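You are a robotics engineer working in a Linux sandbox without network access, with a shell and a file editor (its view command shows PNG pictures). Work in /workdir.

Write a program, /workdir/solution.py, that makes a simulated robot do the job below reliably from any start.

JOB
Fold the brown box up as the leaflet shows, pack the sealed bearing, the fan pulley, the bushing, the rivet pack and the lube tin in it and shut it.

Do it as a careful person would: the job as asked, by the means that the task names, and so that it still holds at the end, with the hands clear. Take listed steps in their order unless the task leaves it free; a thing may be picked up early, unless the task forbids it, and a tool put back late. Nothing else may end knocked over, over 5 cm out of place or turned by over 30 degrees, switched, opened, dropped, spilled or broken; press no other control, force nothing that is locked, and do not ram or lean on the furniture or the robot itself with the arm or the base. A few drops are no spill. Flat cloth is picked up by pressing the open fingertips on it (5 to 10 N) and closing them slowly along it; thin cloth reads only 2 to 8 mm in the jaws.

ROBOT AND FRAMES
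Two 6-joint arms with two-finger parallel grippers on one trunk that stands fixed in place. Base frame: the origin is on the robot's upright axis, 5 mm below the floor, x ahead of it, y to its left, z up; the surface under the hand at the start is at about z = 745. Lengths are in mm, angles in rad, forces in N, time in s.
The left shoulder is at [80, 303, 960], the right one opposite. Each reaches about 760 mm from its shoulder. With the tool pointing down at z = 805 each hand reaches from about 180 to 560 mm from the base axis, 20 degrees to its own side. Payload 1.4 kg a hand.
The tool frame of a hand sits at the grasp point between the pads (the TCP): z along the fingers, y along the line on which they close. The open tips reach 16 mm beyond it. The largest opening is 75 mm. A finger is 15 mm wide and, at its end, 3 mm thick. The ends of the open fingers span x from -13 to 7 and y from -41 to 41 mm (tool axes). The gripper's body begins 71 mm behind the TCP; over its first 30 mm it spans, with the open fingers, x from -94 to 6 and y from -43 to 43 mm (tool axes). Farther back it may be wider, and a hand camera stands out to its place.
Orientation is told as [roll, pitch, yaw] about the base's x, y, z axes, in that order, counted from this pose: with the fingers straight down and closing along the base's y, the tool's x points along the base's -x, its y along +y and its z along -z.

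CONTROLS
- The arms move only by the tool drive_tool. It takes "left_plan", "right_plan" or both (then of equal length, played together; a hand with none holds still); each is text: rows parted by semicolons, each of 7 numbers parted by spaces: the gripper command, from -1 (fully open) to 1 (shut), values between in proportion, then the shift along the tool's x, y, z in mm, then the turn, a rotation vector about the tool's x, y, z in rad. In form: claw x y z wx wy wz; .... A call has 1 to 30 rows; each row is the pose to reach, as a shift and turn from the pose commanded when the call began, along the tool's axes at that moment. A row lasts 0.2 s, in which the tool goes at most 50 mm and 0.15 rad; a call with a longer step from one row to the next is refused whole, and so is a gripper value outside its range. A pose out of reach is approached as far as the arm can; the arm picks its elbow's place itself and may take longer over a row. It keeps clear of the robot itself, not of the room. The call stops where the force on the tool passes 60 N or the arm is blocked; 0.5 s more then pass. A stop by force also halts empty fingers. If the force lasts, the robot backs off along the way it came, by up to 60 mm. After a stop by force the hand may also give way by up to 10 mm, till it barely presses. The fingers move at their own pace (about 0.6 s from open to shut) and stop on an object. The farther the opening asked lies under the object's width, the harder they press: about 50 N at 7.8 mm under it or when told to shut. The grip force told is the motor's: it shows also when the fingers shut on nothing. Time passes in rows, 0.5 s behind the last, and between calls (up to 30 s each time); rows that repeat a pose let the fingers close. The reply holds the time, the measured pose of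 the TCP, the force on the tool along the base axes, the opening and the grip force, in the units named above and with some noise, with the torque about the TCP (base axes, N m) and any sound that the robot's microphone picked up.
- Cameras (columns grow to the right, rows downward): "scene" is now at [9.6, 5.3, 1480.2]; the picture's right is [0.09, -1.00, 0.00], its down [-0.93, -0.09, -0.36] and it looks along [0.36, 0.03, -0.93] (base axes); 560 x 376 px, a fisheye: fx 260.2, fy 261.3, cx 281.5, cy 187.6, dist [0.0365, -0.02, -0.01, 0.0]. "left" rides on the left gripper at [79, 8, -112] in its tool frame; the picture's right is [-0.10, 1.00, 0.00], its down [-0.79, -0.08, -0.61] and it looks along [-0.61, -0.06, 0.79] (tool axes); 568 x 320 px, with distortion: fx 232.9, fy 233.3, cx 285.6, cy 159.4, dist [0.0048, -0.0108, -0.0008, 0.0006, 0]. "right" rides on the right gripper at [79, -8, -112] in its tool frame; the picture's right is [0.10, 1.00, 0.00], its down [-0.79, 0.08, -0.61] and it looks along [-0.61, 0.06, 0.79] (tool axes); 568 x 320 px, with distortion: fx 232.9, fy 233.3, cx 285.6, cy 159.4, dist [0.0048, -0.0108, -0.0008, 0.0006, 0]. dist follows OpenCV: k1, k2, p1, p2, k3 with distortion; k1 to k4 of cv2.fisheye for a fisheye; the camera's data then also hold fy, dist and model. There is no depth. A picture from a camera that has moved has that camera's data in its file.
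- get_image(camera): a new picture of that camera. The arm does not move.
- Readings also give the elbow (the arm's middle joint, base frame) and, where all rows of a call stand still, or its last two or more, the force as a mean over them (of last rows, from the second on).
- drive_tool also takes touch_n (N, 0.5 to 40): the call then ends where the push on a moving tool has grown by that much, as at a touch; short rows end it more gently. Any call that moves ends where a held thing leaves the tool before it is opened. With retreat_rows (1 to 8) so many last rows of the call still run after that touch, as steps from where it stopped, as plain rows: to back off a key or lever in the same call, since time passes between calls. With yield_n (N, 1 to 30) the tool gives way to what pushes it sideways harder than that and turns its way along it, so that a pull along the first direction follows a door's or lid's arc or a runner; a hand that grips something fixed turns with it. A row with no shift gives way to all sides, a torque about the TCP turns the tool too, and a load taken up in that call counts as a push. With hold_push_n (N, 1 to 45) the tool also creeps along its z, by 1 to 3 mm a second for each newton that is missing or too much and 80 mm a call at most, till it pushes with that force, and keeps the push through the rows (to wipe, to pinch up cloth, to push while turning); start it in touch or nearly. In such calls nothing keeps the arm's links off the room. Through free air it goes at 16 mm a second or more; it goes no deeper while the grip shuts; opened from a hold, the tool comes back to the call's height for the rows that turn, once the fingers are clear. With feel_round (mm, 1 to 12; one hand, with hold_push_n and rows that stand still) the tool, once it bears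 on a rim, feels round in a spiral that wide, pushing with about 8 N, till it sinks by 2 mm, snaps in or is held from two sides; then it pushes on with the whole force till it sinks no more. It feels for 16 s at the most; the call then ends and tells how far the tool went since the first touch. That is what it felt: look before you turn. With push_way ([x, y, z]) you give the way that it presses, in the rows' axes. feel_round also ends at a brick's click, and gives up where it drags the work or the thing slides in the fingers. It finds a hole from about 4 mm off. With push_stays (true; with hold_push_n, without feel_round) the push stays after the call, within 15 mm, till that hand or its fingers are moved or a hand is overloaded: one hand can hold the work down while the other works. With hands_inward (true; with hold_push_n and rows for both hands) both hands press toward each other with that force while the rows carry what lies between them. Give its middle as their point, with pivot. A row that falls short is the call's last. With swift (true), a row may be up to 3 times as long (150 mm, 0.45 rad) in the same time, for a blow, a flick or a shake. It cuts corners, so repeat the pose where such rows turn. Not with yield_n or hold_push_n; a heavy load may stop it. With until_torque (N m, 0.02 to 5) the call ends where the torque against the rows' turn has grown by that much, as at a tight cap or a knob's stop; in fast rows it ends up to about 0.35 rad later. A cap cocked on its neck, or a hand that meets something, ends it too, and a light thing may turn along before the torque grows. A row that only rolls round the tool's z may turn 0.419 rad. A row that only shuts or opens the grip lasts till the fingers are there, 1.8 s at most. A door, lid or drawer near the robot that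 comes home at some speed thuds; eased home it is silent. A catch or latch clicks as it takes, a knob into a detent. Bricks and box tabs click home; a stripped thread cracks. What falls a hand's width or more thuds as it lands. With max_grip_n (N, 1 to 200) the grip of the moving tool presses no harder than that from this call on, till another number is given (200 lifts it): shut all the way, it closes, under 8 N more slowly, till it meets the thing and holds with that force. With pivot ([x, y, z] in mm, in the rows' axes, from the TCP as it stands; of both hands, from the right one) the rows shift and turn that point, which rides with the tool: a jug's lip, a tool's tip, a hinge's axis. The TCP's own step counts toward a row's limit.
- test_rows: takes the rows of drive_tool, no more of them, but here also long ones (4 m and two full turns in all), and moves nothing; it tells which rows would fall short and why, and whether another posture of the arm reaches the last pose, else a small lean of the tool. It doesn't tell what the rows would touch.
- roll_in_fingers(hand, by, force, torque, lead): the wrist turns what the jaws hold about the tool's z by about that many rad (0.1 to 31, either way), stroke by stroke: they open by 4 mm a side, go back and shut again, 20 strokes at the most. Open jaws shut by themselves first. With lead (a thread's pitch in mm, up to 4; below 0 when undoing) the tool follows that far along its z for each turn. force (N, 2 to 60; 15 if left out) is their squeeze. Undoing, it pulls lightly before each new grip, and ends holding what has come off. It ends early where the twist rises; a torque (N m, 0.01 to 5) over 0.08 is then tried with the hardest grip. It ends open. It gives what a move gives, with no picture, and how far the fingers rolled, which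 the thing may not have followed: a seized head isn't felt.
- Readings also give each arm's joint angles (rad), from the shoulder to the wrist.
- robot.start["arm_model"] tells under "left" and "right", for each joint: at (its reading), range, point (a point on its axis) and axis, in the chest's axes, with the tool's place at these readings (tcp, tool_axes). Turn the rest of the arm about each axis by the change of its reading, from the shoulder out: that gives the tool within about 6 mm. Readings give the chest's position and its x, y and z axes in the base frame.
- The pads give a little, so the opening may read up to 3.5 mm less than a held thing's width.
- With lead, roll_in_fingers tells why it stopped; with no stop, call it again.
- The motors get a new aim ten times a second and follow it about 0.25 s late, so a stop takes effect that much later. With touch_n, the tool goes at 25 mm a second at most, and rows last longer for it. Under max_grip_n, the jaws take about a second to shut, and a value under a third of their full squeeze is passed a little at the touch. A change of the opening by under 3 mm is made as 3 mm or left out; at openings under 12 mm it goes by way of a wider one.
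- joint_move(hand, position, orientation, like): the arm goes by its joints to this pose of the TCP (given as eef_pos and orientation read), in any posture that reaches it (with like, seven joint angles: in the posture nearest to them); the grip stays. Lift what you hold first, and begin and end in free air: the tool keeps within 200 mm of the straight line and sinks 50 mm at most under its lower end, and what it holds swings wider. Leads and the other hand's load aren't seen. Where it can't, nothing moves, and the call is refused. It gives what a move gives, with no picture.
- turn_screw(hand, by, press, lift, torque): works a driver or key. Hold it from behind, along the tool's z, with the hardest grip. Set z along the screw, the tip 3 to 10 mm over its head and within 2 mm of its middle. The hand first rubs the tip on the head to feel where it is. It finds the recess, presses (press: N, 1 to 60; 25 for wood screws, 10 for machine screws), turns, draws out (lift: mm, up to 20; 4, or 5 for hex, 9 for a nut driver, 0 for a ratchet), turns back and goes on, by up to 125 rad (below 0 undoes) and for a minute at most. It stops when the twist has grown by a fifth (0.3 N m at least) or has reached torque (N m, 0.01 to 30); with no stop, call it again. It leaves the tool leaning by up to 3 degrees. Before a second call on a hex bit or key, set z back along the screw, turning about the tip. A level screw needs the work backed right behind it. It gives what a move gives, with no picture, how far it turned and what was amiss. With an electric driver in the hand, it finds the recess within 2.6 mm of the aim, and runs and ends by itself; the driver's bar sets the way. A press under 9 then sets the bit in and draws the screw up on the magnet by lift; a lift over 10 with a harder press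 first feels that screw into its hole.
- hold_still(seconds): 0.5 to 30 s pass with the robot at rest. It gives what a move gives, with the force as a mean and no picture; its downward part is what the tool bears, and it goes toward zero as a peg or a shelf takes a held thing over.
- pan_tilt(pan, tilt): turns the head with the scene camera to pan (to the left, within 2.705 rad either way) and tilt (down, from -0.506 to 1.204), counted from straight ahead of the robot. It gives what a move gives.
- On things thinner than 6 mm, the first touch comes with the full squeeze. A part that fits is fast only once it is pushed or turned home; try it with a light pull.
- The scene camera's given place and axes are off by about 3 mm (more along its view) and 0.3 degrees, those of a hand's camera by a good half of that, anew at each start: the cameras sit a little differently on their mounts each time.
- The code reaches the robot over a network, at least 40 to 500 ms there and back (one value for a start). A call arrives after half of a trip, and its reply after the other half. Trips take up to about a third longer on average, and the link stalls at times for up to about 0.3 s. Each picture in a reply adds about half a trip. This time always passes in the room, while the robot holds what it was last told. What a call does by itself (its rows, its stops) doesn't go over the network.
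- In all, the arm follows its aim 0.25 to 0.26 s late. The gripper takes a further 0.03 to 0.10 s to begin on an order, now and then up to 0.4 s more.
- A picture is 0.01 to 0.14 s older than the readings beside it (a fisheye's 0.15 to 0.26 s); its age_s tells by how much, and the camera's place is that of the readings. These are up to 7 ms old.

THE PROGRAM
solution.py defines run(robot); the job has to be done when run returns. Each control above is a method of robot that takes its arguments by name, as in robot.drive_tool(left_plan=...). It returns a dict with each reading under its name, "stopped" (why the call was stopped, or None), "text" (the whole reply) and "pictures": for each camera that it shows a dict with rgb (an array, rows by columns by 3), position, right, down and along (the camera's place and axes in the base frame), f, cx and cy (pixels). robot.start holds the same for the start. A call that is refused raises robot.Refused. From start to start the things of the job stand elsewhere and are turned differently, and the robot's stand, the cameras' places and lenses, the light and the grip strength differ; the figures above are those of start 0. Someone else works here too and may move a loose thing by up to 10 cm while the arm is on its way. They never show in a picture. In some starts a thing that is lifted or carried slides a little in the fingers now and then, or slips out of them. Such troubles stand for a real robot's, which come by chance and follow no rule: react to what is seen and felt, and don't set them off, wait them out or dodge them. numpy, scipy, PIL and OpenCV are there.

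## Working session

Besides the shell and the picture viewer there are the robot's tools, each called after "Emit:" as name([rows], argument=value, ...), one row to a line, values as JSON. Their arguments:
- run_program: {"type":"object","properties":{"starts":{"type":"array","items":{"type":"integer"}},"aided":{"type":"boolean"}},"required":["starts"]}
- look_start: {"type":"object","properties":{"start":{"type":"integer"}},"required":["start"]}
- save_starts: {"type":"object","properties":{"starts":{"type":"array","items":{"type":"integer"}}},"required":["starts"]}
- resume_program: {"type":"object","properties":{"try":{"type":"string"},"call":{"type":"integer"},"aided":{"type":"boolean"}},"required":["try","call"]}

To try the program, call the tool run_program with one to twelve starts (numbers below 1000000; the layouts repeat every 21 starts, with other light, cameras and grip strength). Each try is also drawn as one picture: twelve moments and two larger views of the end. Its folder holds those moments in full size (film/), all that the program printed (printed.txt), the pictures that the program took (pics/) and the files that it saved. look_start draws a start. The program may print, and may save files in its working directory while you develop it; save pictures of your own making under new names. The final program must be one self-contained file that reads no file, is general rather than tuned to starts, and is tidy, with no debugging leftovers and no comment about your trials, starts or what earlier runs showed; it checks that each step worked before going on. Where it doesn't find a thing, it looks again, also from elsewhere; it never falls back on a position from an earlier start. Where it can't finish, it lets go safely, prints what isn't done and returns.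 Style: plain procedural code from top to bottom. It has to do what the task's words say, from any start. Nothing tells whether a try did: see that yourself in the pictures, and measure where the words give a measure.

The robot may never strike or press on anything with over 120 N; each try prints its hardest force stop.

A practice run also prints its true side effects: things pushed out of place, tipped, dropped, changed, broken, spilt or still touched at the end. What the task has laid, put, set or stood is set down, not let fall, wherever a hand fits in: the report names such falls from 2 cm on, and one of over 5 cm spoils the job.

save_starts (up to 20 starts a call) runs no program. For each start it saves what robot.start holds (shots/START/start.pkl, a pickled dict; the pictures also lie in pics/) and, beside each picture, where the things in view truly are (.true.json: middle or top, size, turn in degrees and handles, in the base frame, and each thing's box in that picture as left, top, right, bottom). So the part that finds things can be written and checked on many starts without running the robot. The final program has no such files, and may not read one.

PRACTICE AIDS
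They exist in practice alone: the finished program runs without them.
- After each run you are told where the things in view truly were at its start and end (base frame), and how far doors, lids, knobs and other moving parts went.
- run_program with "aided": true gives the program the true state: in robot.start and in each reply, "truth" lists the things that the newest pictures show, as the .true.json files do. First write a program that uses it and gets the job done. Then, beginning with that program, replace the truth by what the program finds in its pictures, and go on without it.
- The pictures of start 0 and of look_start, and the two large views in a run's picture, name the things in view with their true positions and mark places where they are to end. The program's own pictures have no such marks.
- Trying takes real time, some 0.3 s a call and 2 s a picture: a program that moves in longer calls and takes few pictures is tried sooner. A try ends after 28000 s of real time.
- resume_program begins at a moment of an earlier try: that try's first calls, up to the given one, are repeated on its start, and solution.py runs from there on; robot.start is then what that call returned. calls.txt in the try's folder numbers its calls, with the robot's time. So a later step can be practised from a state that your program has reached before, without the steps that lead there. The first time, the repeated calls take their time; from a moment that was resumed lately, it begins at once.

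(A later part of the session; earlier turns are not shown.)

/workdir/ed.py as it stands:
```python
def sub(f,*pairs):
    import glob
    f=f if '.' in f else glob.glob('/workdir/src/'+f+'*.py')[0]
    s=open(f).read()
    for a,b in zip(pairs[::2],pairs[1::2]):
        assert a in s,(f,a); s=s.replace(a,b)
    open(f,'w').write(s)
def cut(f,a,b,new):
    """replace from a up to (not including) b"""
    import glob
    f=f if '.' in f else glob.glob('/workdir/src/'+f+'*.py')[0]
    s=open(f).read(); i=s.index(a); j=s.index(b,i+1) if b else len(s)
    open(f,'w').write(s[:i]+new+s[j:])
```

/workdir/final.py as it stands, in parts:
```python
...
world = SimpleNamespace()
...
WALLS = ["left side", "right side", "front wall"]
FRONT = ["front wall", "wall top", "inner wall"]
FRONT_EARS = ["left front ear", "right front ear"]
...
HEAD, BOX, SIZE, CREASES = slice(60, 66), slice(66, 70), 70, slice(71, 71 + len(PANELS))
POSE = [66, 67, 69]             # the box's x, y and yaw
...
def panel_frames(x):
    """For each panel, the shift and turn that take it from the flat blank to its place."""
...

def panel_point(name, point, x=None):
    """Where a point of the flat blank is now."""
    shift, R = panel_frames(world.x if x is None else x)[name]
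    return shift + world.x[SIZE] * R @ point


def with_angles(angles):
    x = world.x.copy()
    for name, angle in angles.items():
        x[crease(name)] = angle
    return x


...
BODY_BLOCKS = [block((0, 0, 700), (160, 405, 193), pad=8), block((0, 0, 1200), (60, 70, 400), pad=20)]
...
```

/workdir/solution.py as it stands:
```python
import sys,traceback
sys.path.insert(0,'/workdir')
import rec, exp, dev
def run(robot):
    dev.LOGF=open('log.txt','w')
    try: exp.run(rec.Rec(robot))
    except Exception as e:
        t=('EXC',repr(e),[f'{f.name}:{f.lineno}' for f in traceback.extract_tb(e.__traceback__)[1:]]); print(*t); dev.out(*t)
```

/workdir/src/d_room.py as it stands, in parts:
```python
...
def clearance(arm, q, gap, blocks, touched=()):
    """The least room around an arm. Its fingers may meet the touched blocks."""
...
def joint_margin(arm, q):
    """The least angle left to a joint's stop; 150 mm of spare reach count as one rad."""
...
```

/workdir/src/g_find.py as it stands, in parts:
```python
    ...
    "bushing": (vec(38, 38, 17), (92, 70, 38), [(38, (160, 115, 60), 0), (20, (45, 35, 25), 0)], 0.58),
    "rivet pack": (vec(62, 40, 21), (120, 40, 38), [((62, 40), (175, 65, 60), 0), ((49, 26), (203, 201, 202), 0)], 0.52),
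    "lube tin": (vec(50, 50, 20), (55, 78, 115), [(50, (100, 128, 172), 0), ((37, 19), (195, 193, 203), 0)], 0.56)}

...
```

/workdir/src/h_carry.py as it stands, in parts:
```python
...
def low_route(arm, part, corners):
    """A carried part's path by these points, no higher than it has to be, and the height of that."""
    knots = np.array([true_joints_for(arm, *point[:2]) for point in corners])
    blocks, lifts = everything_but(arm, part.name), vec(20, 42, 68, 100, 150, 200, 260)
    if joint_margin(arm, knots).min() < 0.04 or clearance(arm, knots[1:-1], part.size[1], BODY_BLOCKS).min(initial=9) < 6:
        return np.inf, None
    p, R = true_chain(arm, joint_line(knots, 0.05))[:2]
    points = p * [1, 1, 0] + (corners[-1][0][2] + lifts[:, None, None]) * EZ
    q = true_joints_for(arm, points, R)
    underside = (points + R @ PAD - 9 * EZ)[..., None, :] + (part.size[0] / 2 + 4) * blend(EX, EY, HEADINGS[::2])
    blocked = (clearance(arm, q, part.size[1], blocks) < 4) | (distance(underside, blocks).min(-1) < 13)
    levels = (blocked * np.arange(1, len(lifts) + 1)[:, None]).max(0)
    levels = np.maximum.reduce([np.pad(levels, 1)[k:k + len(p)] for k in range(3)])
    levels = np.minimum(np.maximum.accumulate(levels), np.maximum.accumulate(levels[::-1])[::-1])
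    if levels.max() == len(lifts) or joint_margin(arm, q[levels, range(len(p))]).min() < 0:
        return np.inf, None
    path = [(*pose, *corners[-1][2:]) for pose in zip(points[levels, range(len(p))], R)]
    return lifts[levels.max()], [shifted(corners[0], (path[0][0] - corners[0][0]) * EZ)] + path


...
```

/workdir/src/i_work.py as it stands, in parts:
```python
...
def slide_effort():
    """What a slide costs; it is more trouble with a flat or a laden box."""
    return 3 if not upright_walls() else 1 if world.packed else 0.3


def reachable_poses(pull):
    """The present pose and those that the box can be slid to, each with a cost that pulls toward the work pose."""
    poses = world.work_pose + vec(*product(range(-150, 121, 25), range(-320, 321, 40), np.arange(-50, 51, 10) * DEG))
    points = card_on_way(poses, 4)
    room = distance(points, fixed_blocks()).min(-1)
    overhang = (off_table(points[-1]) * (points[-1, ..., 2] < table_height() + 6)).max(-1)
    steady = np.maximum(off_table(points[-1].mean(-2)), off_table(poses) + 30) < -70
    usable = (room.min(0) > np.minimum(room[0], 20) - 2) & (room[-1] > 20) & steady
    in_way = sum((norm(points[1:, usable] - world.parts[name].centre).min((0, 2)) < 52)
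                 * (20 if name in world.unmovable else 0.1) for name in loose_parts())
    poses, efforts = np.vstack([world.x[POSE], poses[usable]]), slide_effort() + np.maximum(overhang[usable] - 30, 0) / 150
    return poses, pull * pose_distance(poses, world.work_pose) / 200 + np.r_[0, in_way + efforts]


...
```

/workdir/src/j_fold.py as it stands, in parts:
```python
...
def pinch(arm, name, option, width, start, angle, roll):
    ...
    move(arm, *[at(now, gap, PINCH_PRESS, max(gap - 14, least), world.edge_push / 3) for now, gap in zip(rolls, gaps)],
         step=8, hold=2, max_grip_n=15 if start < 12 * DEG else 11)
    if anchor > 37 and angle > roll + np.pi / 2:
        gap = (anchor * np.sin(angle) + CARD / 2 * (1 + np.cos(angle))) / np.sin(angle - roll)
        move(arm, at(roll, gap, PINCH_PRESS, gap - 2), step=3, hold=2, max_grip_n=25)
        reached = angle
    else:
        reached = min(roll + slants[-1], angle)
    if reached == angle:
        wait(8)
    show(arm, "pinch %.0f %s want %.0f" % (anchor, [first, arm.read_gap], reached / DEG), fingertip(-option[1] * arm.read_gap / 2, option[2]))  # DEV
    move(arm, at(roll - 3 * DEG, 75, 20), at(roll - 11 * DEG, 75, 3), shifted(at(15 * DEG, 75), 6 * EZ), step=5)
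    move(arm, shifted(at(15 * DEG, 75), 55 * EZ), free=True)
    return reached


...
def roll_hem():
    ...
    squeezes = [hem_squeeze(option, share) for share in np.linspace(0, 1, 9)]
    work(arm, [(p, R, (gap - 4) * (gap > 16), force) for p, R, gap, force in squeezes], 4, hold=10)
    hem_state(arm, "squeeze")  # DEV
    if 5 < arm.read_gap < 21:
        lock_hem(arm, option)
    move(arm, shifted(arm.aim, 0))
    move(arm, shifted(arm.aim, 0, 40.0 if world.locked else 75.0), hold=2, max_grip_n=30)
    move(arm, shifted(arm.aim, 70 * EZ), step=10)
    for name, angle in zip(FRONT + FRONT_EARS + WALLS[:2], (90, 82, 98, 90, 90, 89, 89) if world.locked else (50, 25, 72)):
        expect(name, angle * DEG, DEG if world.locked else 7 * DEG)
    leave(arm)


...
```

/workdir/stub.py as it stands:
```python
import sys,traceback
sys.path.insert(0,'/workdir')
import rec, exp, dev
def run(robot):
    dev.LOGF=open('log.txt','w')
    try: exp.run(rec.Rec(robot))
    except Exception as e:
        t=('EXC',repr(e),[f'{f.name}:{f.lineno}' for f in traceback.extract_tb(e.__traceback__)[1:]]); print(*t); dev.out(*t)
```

```bash
cd /workdir && export OMP_NUM_THREADS=1 OPENBLAS_NUM_THREADS=1 && python dry.py -p 9; grep "^11 " dry_a.txt; python build.py solution.py; wc solution.py; cat build.py
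```

```text
9 @450,-100,-23 @425,-20,-33 drag:br pack:br ^120 pack:ll pack:rl ^121 pack:fr pack:sr | @450,-100,-23 | calls 107 cpu 13
long 1118 121 "rivet pack": (vec(62, 40, 21), (120, 40, 38), [((62, 40), (
long 1497 122 if joint_margin(arm, knots).min() < 0.04 or clearance(arm, k
long 1820 123 poses, efforts = np.vstack([world.x[POSE], poses[usable]]), 
long 2203 123 for name, angle in zip(FRONT + FRONT_EARS + WALLS[:2], (90, 
unused panel_point
[] 2499 lines
  2499  15325 116465 solution.py
"""build.py [file]: the self-contained program (default final.py); 'cp stub.py solution.py' gives the logging stub"""
import glob,re,sys
text='\n\n\n'.join(''.join(l for l in open(f) if not l.rstrip().endswith('# DEV')).strip('\n') for f in sorted(glob.glob('/workdir/src/*.py')))+'\n'
out=sys.argv[1] if len(sys.argv)>1 else 'final.py'
open('/workdir/'+out,'w').write(text); compile(text,out,'exec')
for i,l in enumerate(text.split('\n')):
    if len(l)>120: print('long',i+1,len(l),l.strip()[:60])
for n in re.findall(r'^def (\w+)',text,re.M)+[w for m in re.findall(r'^([A-Z][A-Z_, ]+) =',text,re.M) for w in m.split(', ')]:
    if len(re.findall(r'\b'+n+r'\b',text))<2: print('unused',n)
import collections
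print([n for n,c in collections.Counter(re.findall(r'^def (\w+)',text,re.M)).items() if c>1],text.count('\n'),'lines')
```

Emit:
run_program(starts=[42,48])

```text
start 42: the program crashed; ended at 133 s after 68 calls; force stops 0; side effects: none; picture: runs/068_start42/film.png
truly, at the start (base frame, mm): brown box middle [442.0, -243.0, 746.0], turned 20.0 degrees; sealed bearing middle [250.0, -423.0, 753.0], turned 36.0 degrees; brown box inside top [441.0, -242.0, 748.0], turned 20.0 degrees; fan pulley middle [346.0, -598.0, 755.0], turned -125.0 degrees; bushing middle [340.0, -443.0, 753.0], turned 142.0 degrees; rivet pack middle [586.0, 59.0, 754.0], turned 164.0 degrees; lube tin middle [520.0, 286.0, 755.0], turned 0.0 degrees; brown box left side middle [324.0, -286.0, 746.0], turned to 0.0 degrees (shut 90.0, open 0.0); brown box left front ear middle [364.0, -396.0, 746.0], turned to -0.0 degrees (shut 90.0, open 0.0); brown box left back ear middle [285.0, -177.0, 746.0], turned to 0.0 degrees (shut 90.0, open 0.0); brown box front wall middle [481.0, -352.0, 746.0], turned to -0.0 degrees (shut 90.0, open 0.0); brown box wall top middle [490.0, -378.0, 746.0], turned to -0.0 degrees (shut 90.0, open 0.0); brown box back wall middle [403.0, -134.0, 746.0], turned to -0.0 degrees (shut 90.0, open 0.0); brown box inner wall middle [500.0, -403.0, 746.0], turned to 0.0 degrees (shut 90.0, open 0.0); brown box lid flap middle [329.0, 69.0, 746.0], turned to 0.0 degrees (shut 90.0, open 0.0); brown box left lid wing middle [255.0, -67.0, 746.0], turned to 0.0 degrees (shut 90.0, open 0.0)
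truly, at the end (base frame, mm): brown box middle [467.0, -242.0, 746.0], turned 15.0 degrees; sealed bearing middle [250.0, -423.0, 753.0], turned 36.0 degrees; brown box inside top [467.0, -241.0, 748.0], turned 15.0 degrees; fan pulley middle [346.0, -598.0, 755.0], turned -125.0 degrees; bushing middle [340.0, -443.0, 753.0], turned 142.0 degrees; rivet pack middle [589.0, 60.0, 754.0], turned 163.0 degrees; lube tin middle [520.0, 286.0, 755.0], turned 0.0 degrees; brown box left side middle [346.0, -275.0, 746.0], turned to 0.6 degrees (shut 90.0, open 0.0); brown box left front ear middle [376.0, -388.0, 746.0], turned to 0.0 degrees (shut 90.0, open 0.0); brown box left back ear middle [316.0, -164.0, 747.0], turned to 0.1 degrees (shut 90.0, open 0.0); brown box front wall middle [497.0, -354.0, 746.0], turned to 0.0 degrees (shut 90.0, open 0.0); brown box wall top middle [504.0, -380.0, 746.0], turned to -0.0 degrees (shut 90.0, open 0.0); brown box inner wall middle [511.0, -406.0, 746.0], turned to -0.0 degrees (shut 90.0, open 0.0); brown box back wall middle [437.0, -130.0, 746.0], turned to -0.0 degrees (shut 90.0, open 0.0); brown box left lid wing middle [295.0, -51.0, 746.0], turned to 0.0 degrees (shut 90.0, open 0.0); brown box right side middle [588.0, -209.0, 746.0], turned to 0.0 degrees (shut 90.0, open 0.0)
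truly, parts that move: brown box left side turns from 90 (shut) to 0 (open) degrees: 0 at the start, 0 to 0.7 on the way, 0.6 at the end; brown box left front ear turns from 90 (shut) to 0 (open) degrees: -0 at the start, -0 to -0 on the way, 0 at the end; brown box left back ear turns from 90 (shut) to 0 (open) degrees: 0 at the start, 0 to 0.1 on the way, 0.1 at the end; brown box front wall turns from 90 (shut) to 0 (open) degrees: -0 at the start, -0 to -0 on the way, 0 at the end; brown box wall top turns from 90 (shut) to 0 (open) degrees: -0 at the start, -0 to -0 on the way, -0 at the end; brown box back wall turns from 90 (shut) to 0 (open) degrees: -0 at the start, -0 to -0 on the way, -0 at the end; brown box inner wall turns from 90 (shut) to 0 (open) degrees: 0 at the start, 0 to 0 on the way, -0 at the end; brown box lid flap turns from 90 (shut) to 0 (open) degrees: 0 at the start, 0 to 0 on the way, 0 at the end
Traceback (most recent call last):
  File "solution.py", line 2492, in run
    steps[0][1]()
    ~~~~~~~~~~~^^
  File "solution.py", line 2438, in fold_tray
    fold(name, 72, lambda: fold_panel(name, 142 * DEG))
    ~~~~^^^^^^^^^^^^^^^^^^^^^^^^^^^^^^^^^^^^^^^^^^^^^^^
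  File "solution.py", line 2432, in fold
    achieve("fold the " + name, lambda: angle_of(name) > least * DEG, action)
    ~~~~~~~^^^^^^^^^^^^^^^^^^^^^^^^^^^^^^^^^^^^^^^^^^^^^^^^^^^^^^^^^^^^^^^^^^
  File "solution.py", line 2422, in achieve
    action()
    ~~~~~~^^
  File "solution.py", line 2438, in <lambda>
    fold(name, 72, lambda: fold_panel(name, 142 * DEG))
                           ~~~~~~~~~~^^^^^^^^^^^^^^^^^
  File "solution.py", line 2063, in fold_panel
    world.full_strokes += [name] * (reached == angle)
                          ~~~~~~~^~~~~~~~~~~~~~~~~~~~
TypeError: can't multiply sequence by non-int of type 'numpy.bool'

start 48: the program crashed; ended at 155 s after 89 calls; force stops 0; side effects: none; picture: runs/068_start48/film.png
truly, at the start (base frame, mm): brown box middle [477.0, 45.0, 733.0], turned -24.0 degrees; sealed bearing middle [610.0, -186.0, 740.0], turned -79.0 degrees; brown box inside top [478.0, 46.0, 734.0], turned -24.0 degrees; fan pulley middle [392.0, -250.0, 742.0], turned 65.0 degrees; bushing middle [447.0, -372.0, 740.0], turned 111.0 degrees; rivet pack middle [353.0, 332.0, 743.0], turned 172.0 degrees; lube tin middle [381.0, 547.0, 742.0], turned 67.0 degrees; brown box left side middle [363.0, 97.0, 733.0], turned to 0.0 degrees (shut 90.0, open 0.0); brown box left back ear middle [410.0, 201.0, 733.0], turned to 0.0 degrees (shut 90.0, open 0.0); brown box left front ear middle [314.0, -10.0, 733.0], turned to -0.0 degrees (shut 90.0, open 0.0); brown box back wall middle [525.0, 150.0, 733.0], turned to -0.0 degrees (shut 90.0, open 0.0); brown box front wall middle [430.0, -61.0, 733.0], turned to -0.0 degrees (shut 90.0, open 0.0); brown box left lid wing middle [466.0, 302.0, 733.0], turned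 to 0.0 degrees (shut 90.0, open 0.0); brown box wall top middle [418.0, -86.0, 733.0], turned to -0.0 degrees (shut 90.0, open 0.0); brown box inner wall middle [407.0, -110.0, 733.0], turned to 0.0 degrees (shut 90.0, open 0.0); brown box lid middle [570.0, 251.0, 733.0], turned to 0.0 degrees (shut 90.0, open 0.0)
truly, at the end (base frame, mm): brown box middle [499.0, 33.0, 733.0], turned -27.0 degrees; brown box inside top [499.0, 35.0, 734.0], turned -27.0 degrees; rivet pack middle [353.0, 332.0, 743.0], turned 172.0 degrees; lube tin middle [381.0, 547.0, 742.0], turned 67.0 degrees; brown box left side middle [387.0, 89.0, 740.0], turned to 16.6 degrees (shut 90.0, open 0.0); brown box left front ear middle [334.0, -16.0, 740.0], turned to 0.0 degrees (shut 90.0, open 0.0); brown box left back ear middle [439.0, 192.0, 740.0], turned to 0.1 degrees (shut 90.0, open 0.0); brown box front wall middle [446.0, -70.0, 733.0], turned to 0.0 degrees (shut 90.0, open 0.0); brown box wall top middle [434.0, -95.0, 733.0], turned to -0.0 degrees (shut 90.0, open 0.0); brown box inner wall middle [422.0, -119.0, 733.0], turned to -0.0 degrees (shut 90.0, open 0.0); brown box back wall middle [551.0, 136.0, 733.0], turned to 0.0 degrees (shut 90.0, open 0.0); brown box right side middle [611.0, -24.0, 733.0], turned to 0.0 degrees (shut 90.0, open 0.0); brown box left lid wing middle [498.0, 290.0, 733.0], turned to 0.0 degrees (shut 90.0, open 0.0); brown box lid middle [600.0, 235.0, 733.0], turned to -0.0 degrees (shut 90.0, open 0.0); brown box right back ear middle [662.0, 79.0, 733.0], turned to 0.0 degrees (shut 90.0, open 0.0); brown box right lid wing middle [705.0, 186.0, 733.0], turned to 0.0 degrees (shut 90.0, open 0.0)
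truly, parts that move: brown box left side turns from 90 (shut) to 0 (open) degrees: 0 at the start, 0 to 42.7 on the way, 16.6 at the end; brown box left back ear turns from 90 (shut) to 0 (open) degrees: 0 at the start, 0 to 0.1 on the way, 0.1 at the end; brown box left front ear turns from 90 (shut) to 0 (open) degrees: -0 at the start, -0 to -0 on the way, 0 at the end; brown box back wall turns from 90 (shut) to 0 (open) degrees: -0 at the start, -0 to -0 on the way, 0 at the end; brown box front wall turns from 90 (shut) to 0 (open) degrees: -0 at the start, -0 to 0.1 on the way, 0 at the end; brown box left lid wing turns from 90 (shut) to 0 (open) degrees: 0 at the start, 0 to 0 on the way, 0 at the end; brown box wall top turns from 90 (shut) to 0 (open) degrees: -0 at the start, -0 to -0 on the way, -0 at the end; brown box inner wall turns from 90 (shut) to 0 (open) degrees: 0 at the start, 0 to 0 on the way, -0 at the end
Traceback (most recent call last):
  File "solution.py", line 2492, in run
    steps[0][1]()
    ~~~~~~~~~~~^^
  File "solution.py", line 2438, in fold_tray
    fold(name, 72, lambda: fold_panel(name, 142 * DEG))
    ~~~~^^^^^^^^^^^^^^^^^^^^^^^^^^^^^^^^^^^^^^^^^^^^^^^
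  File "solution.py", line 2432, in fold
    achieve("fold the " + name, lambda: angle_of(name) > least * DEG, action)
    ~~~~~~~^^^^^^^^^^^^^^^^^^^^^^^^^^^^^^^^^^^^^^^^^^^^^^^^^^^^^^^^^^^^^^^^^^
  File "solution.py", line 2422, in achieve
    action()
    ~~~~~~^^
  File "solution.py", line 2438, in <lambda>
    fold(name, 72, lambda: fold_panel(name, 142 * DEG))
                           ~~~~~~~~~~^^^^^^^^^^^^^^^^^
  File "solution.py", line 2063, in fold_panel
    world.full_strokes += [name] * (reached == angle)
                          ~~~~~~~^~~~~~~~~~~~~~~~~~~~
TypeError: can't multiply sequence by non-int of type 'numpy.bool'
```

```bash
cd /workdir && cat > t1.py <<'E'
from ed import *
sub('j_fold','''    world.full_strokes += [name] * (reached == angle)
''','''    if reached == angle:
        world.full_strokes.append(name)
''','''    for name, angle in zip(FRONT + FRONT_EARS + WALLS[:2], (90, 82, 98, 90, 90, 89, 89) if world.locked else (50, 25, 72)):
''','''    angles = (90, 82, 98, 90, 90, 89, 89) if world.locked else (50, 25, 72)
    for name, angle in zip(FRONT + FRONT_EARS + WALLS[:2], angles):
''')
sub('i_work','''    poses, efforts = np.vstack([world.x[POSE], poses[usable]]), slide_effort() + np.maximum(overhang[usable] - 30, 0) / 150
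''','''    efforts = slide_effort() + np.maximum(overhang[usable] - 30, 0) / 150
    poses = np.vstack([world.x[POSE], poses[usable]])
''')
sub('h_carry','''    if joint_margin(arm, knots).min() < 0.04 or clearance(arm, knots[1:-1], part.size[1], BODY_BLOCKS).min(initial=9) < 6:
''','''    if joint_margin(arm, knots).min() < 0.04 or any(clearance(arm, knots[1:-1], part.size[1], BODY_BLOCKS) < 6):
''')
sub('g_find','''[((62, 40), (175, 65, 60), 0), ((49, 26), (203, 201, 202), 0)], 0.52),''','''[((62, 40), (175, 65, 60), 0),
                                                    ((49, 26), (203, 201, 202), 0)], 0.52),''')
cut('c_box','def panel_point','def with_angles','')
open('dev.py','a').write('''
def panel_point(name, point, x=None):
    shift, R = panel_frames(world.x if x is None else x)[name]
    return shift + world.x[SIZE] * R @ point
''')
E
python t1.py; python build.py; cp stub.py solution.py; pkill -f dry.py; grep "^11 " dry_a.txt
```

```text
[] 2497 lines
11 r0.8 @410,-120,-3 park:sr r0.6 r1.0 r1.0 r0.4 l0.8 l0.1 r0.4 | r1.0 r0.7 r0.7 | l0.8 l0.5 l1.0 l0.4 l-0.1 | @425,-100,-23 pack:br ^121 pack:rl ^121 pack:ll pack:fr pack:sr | | calls 392 cpu 86
```

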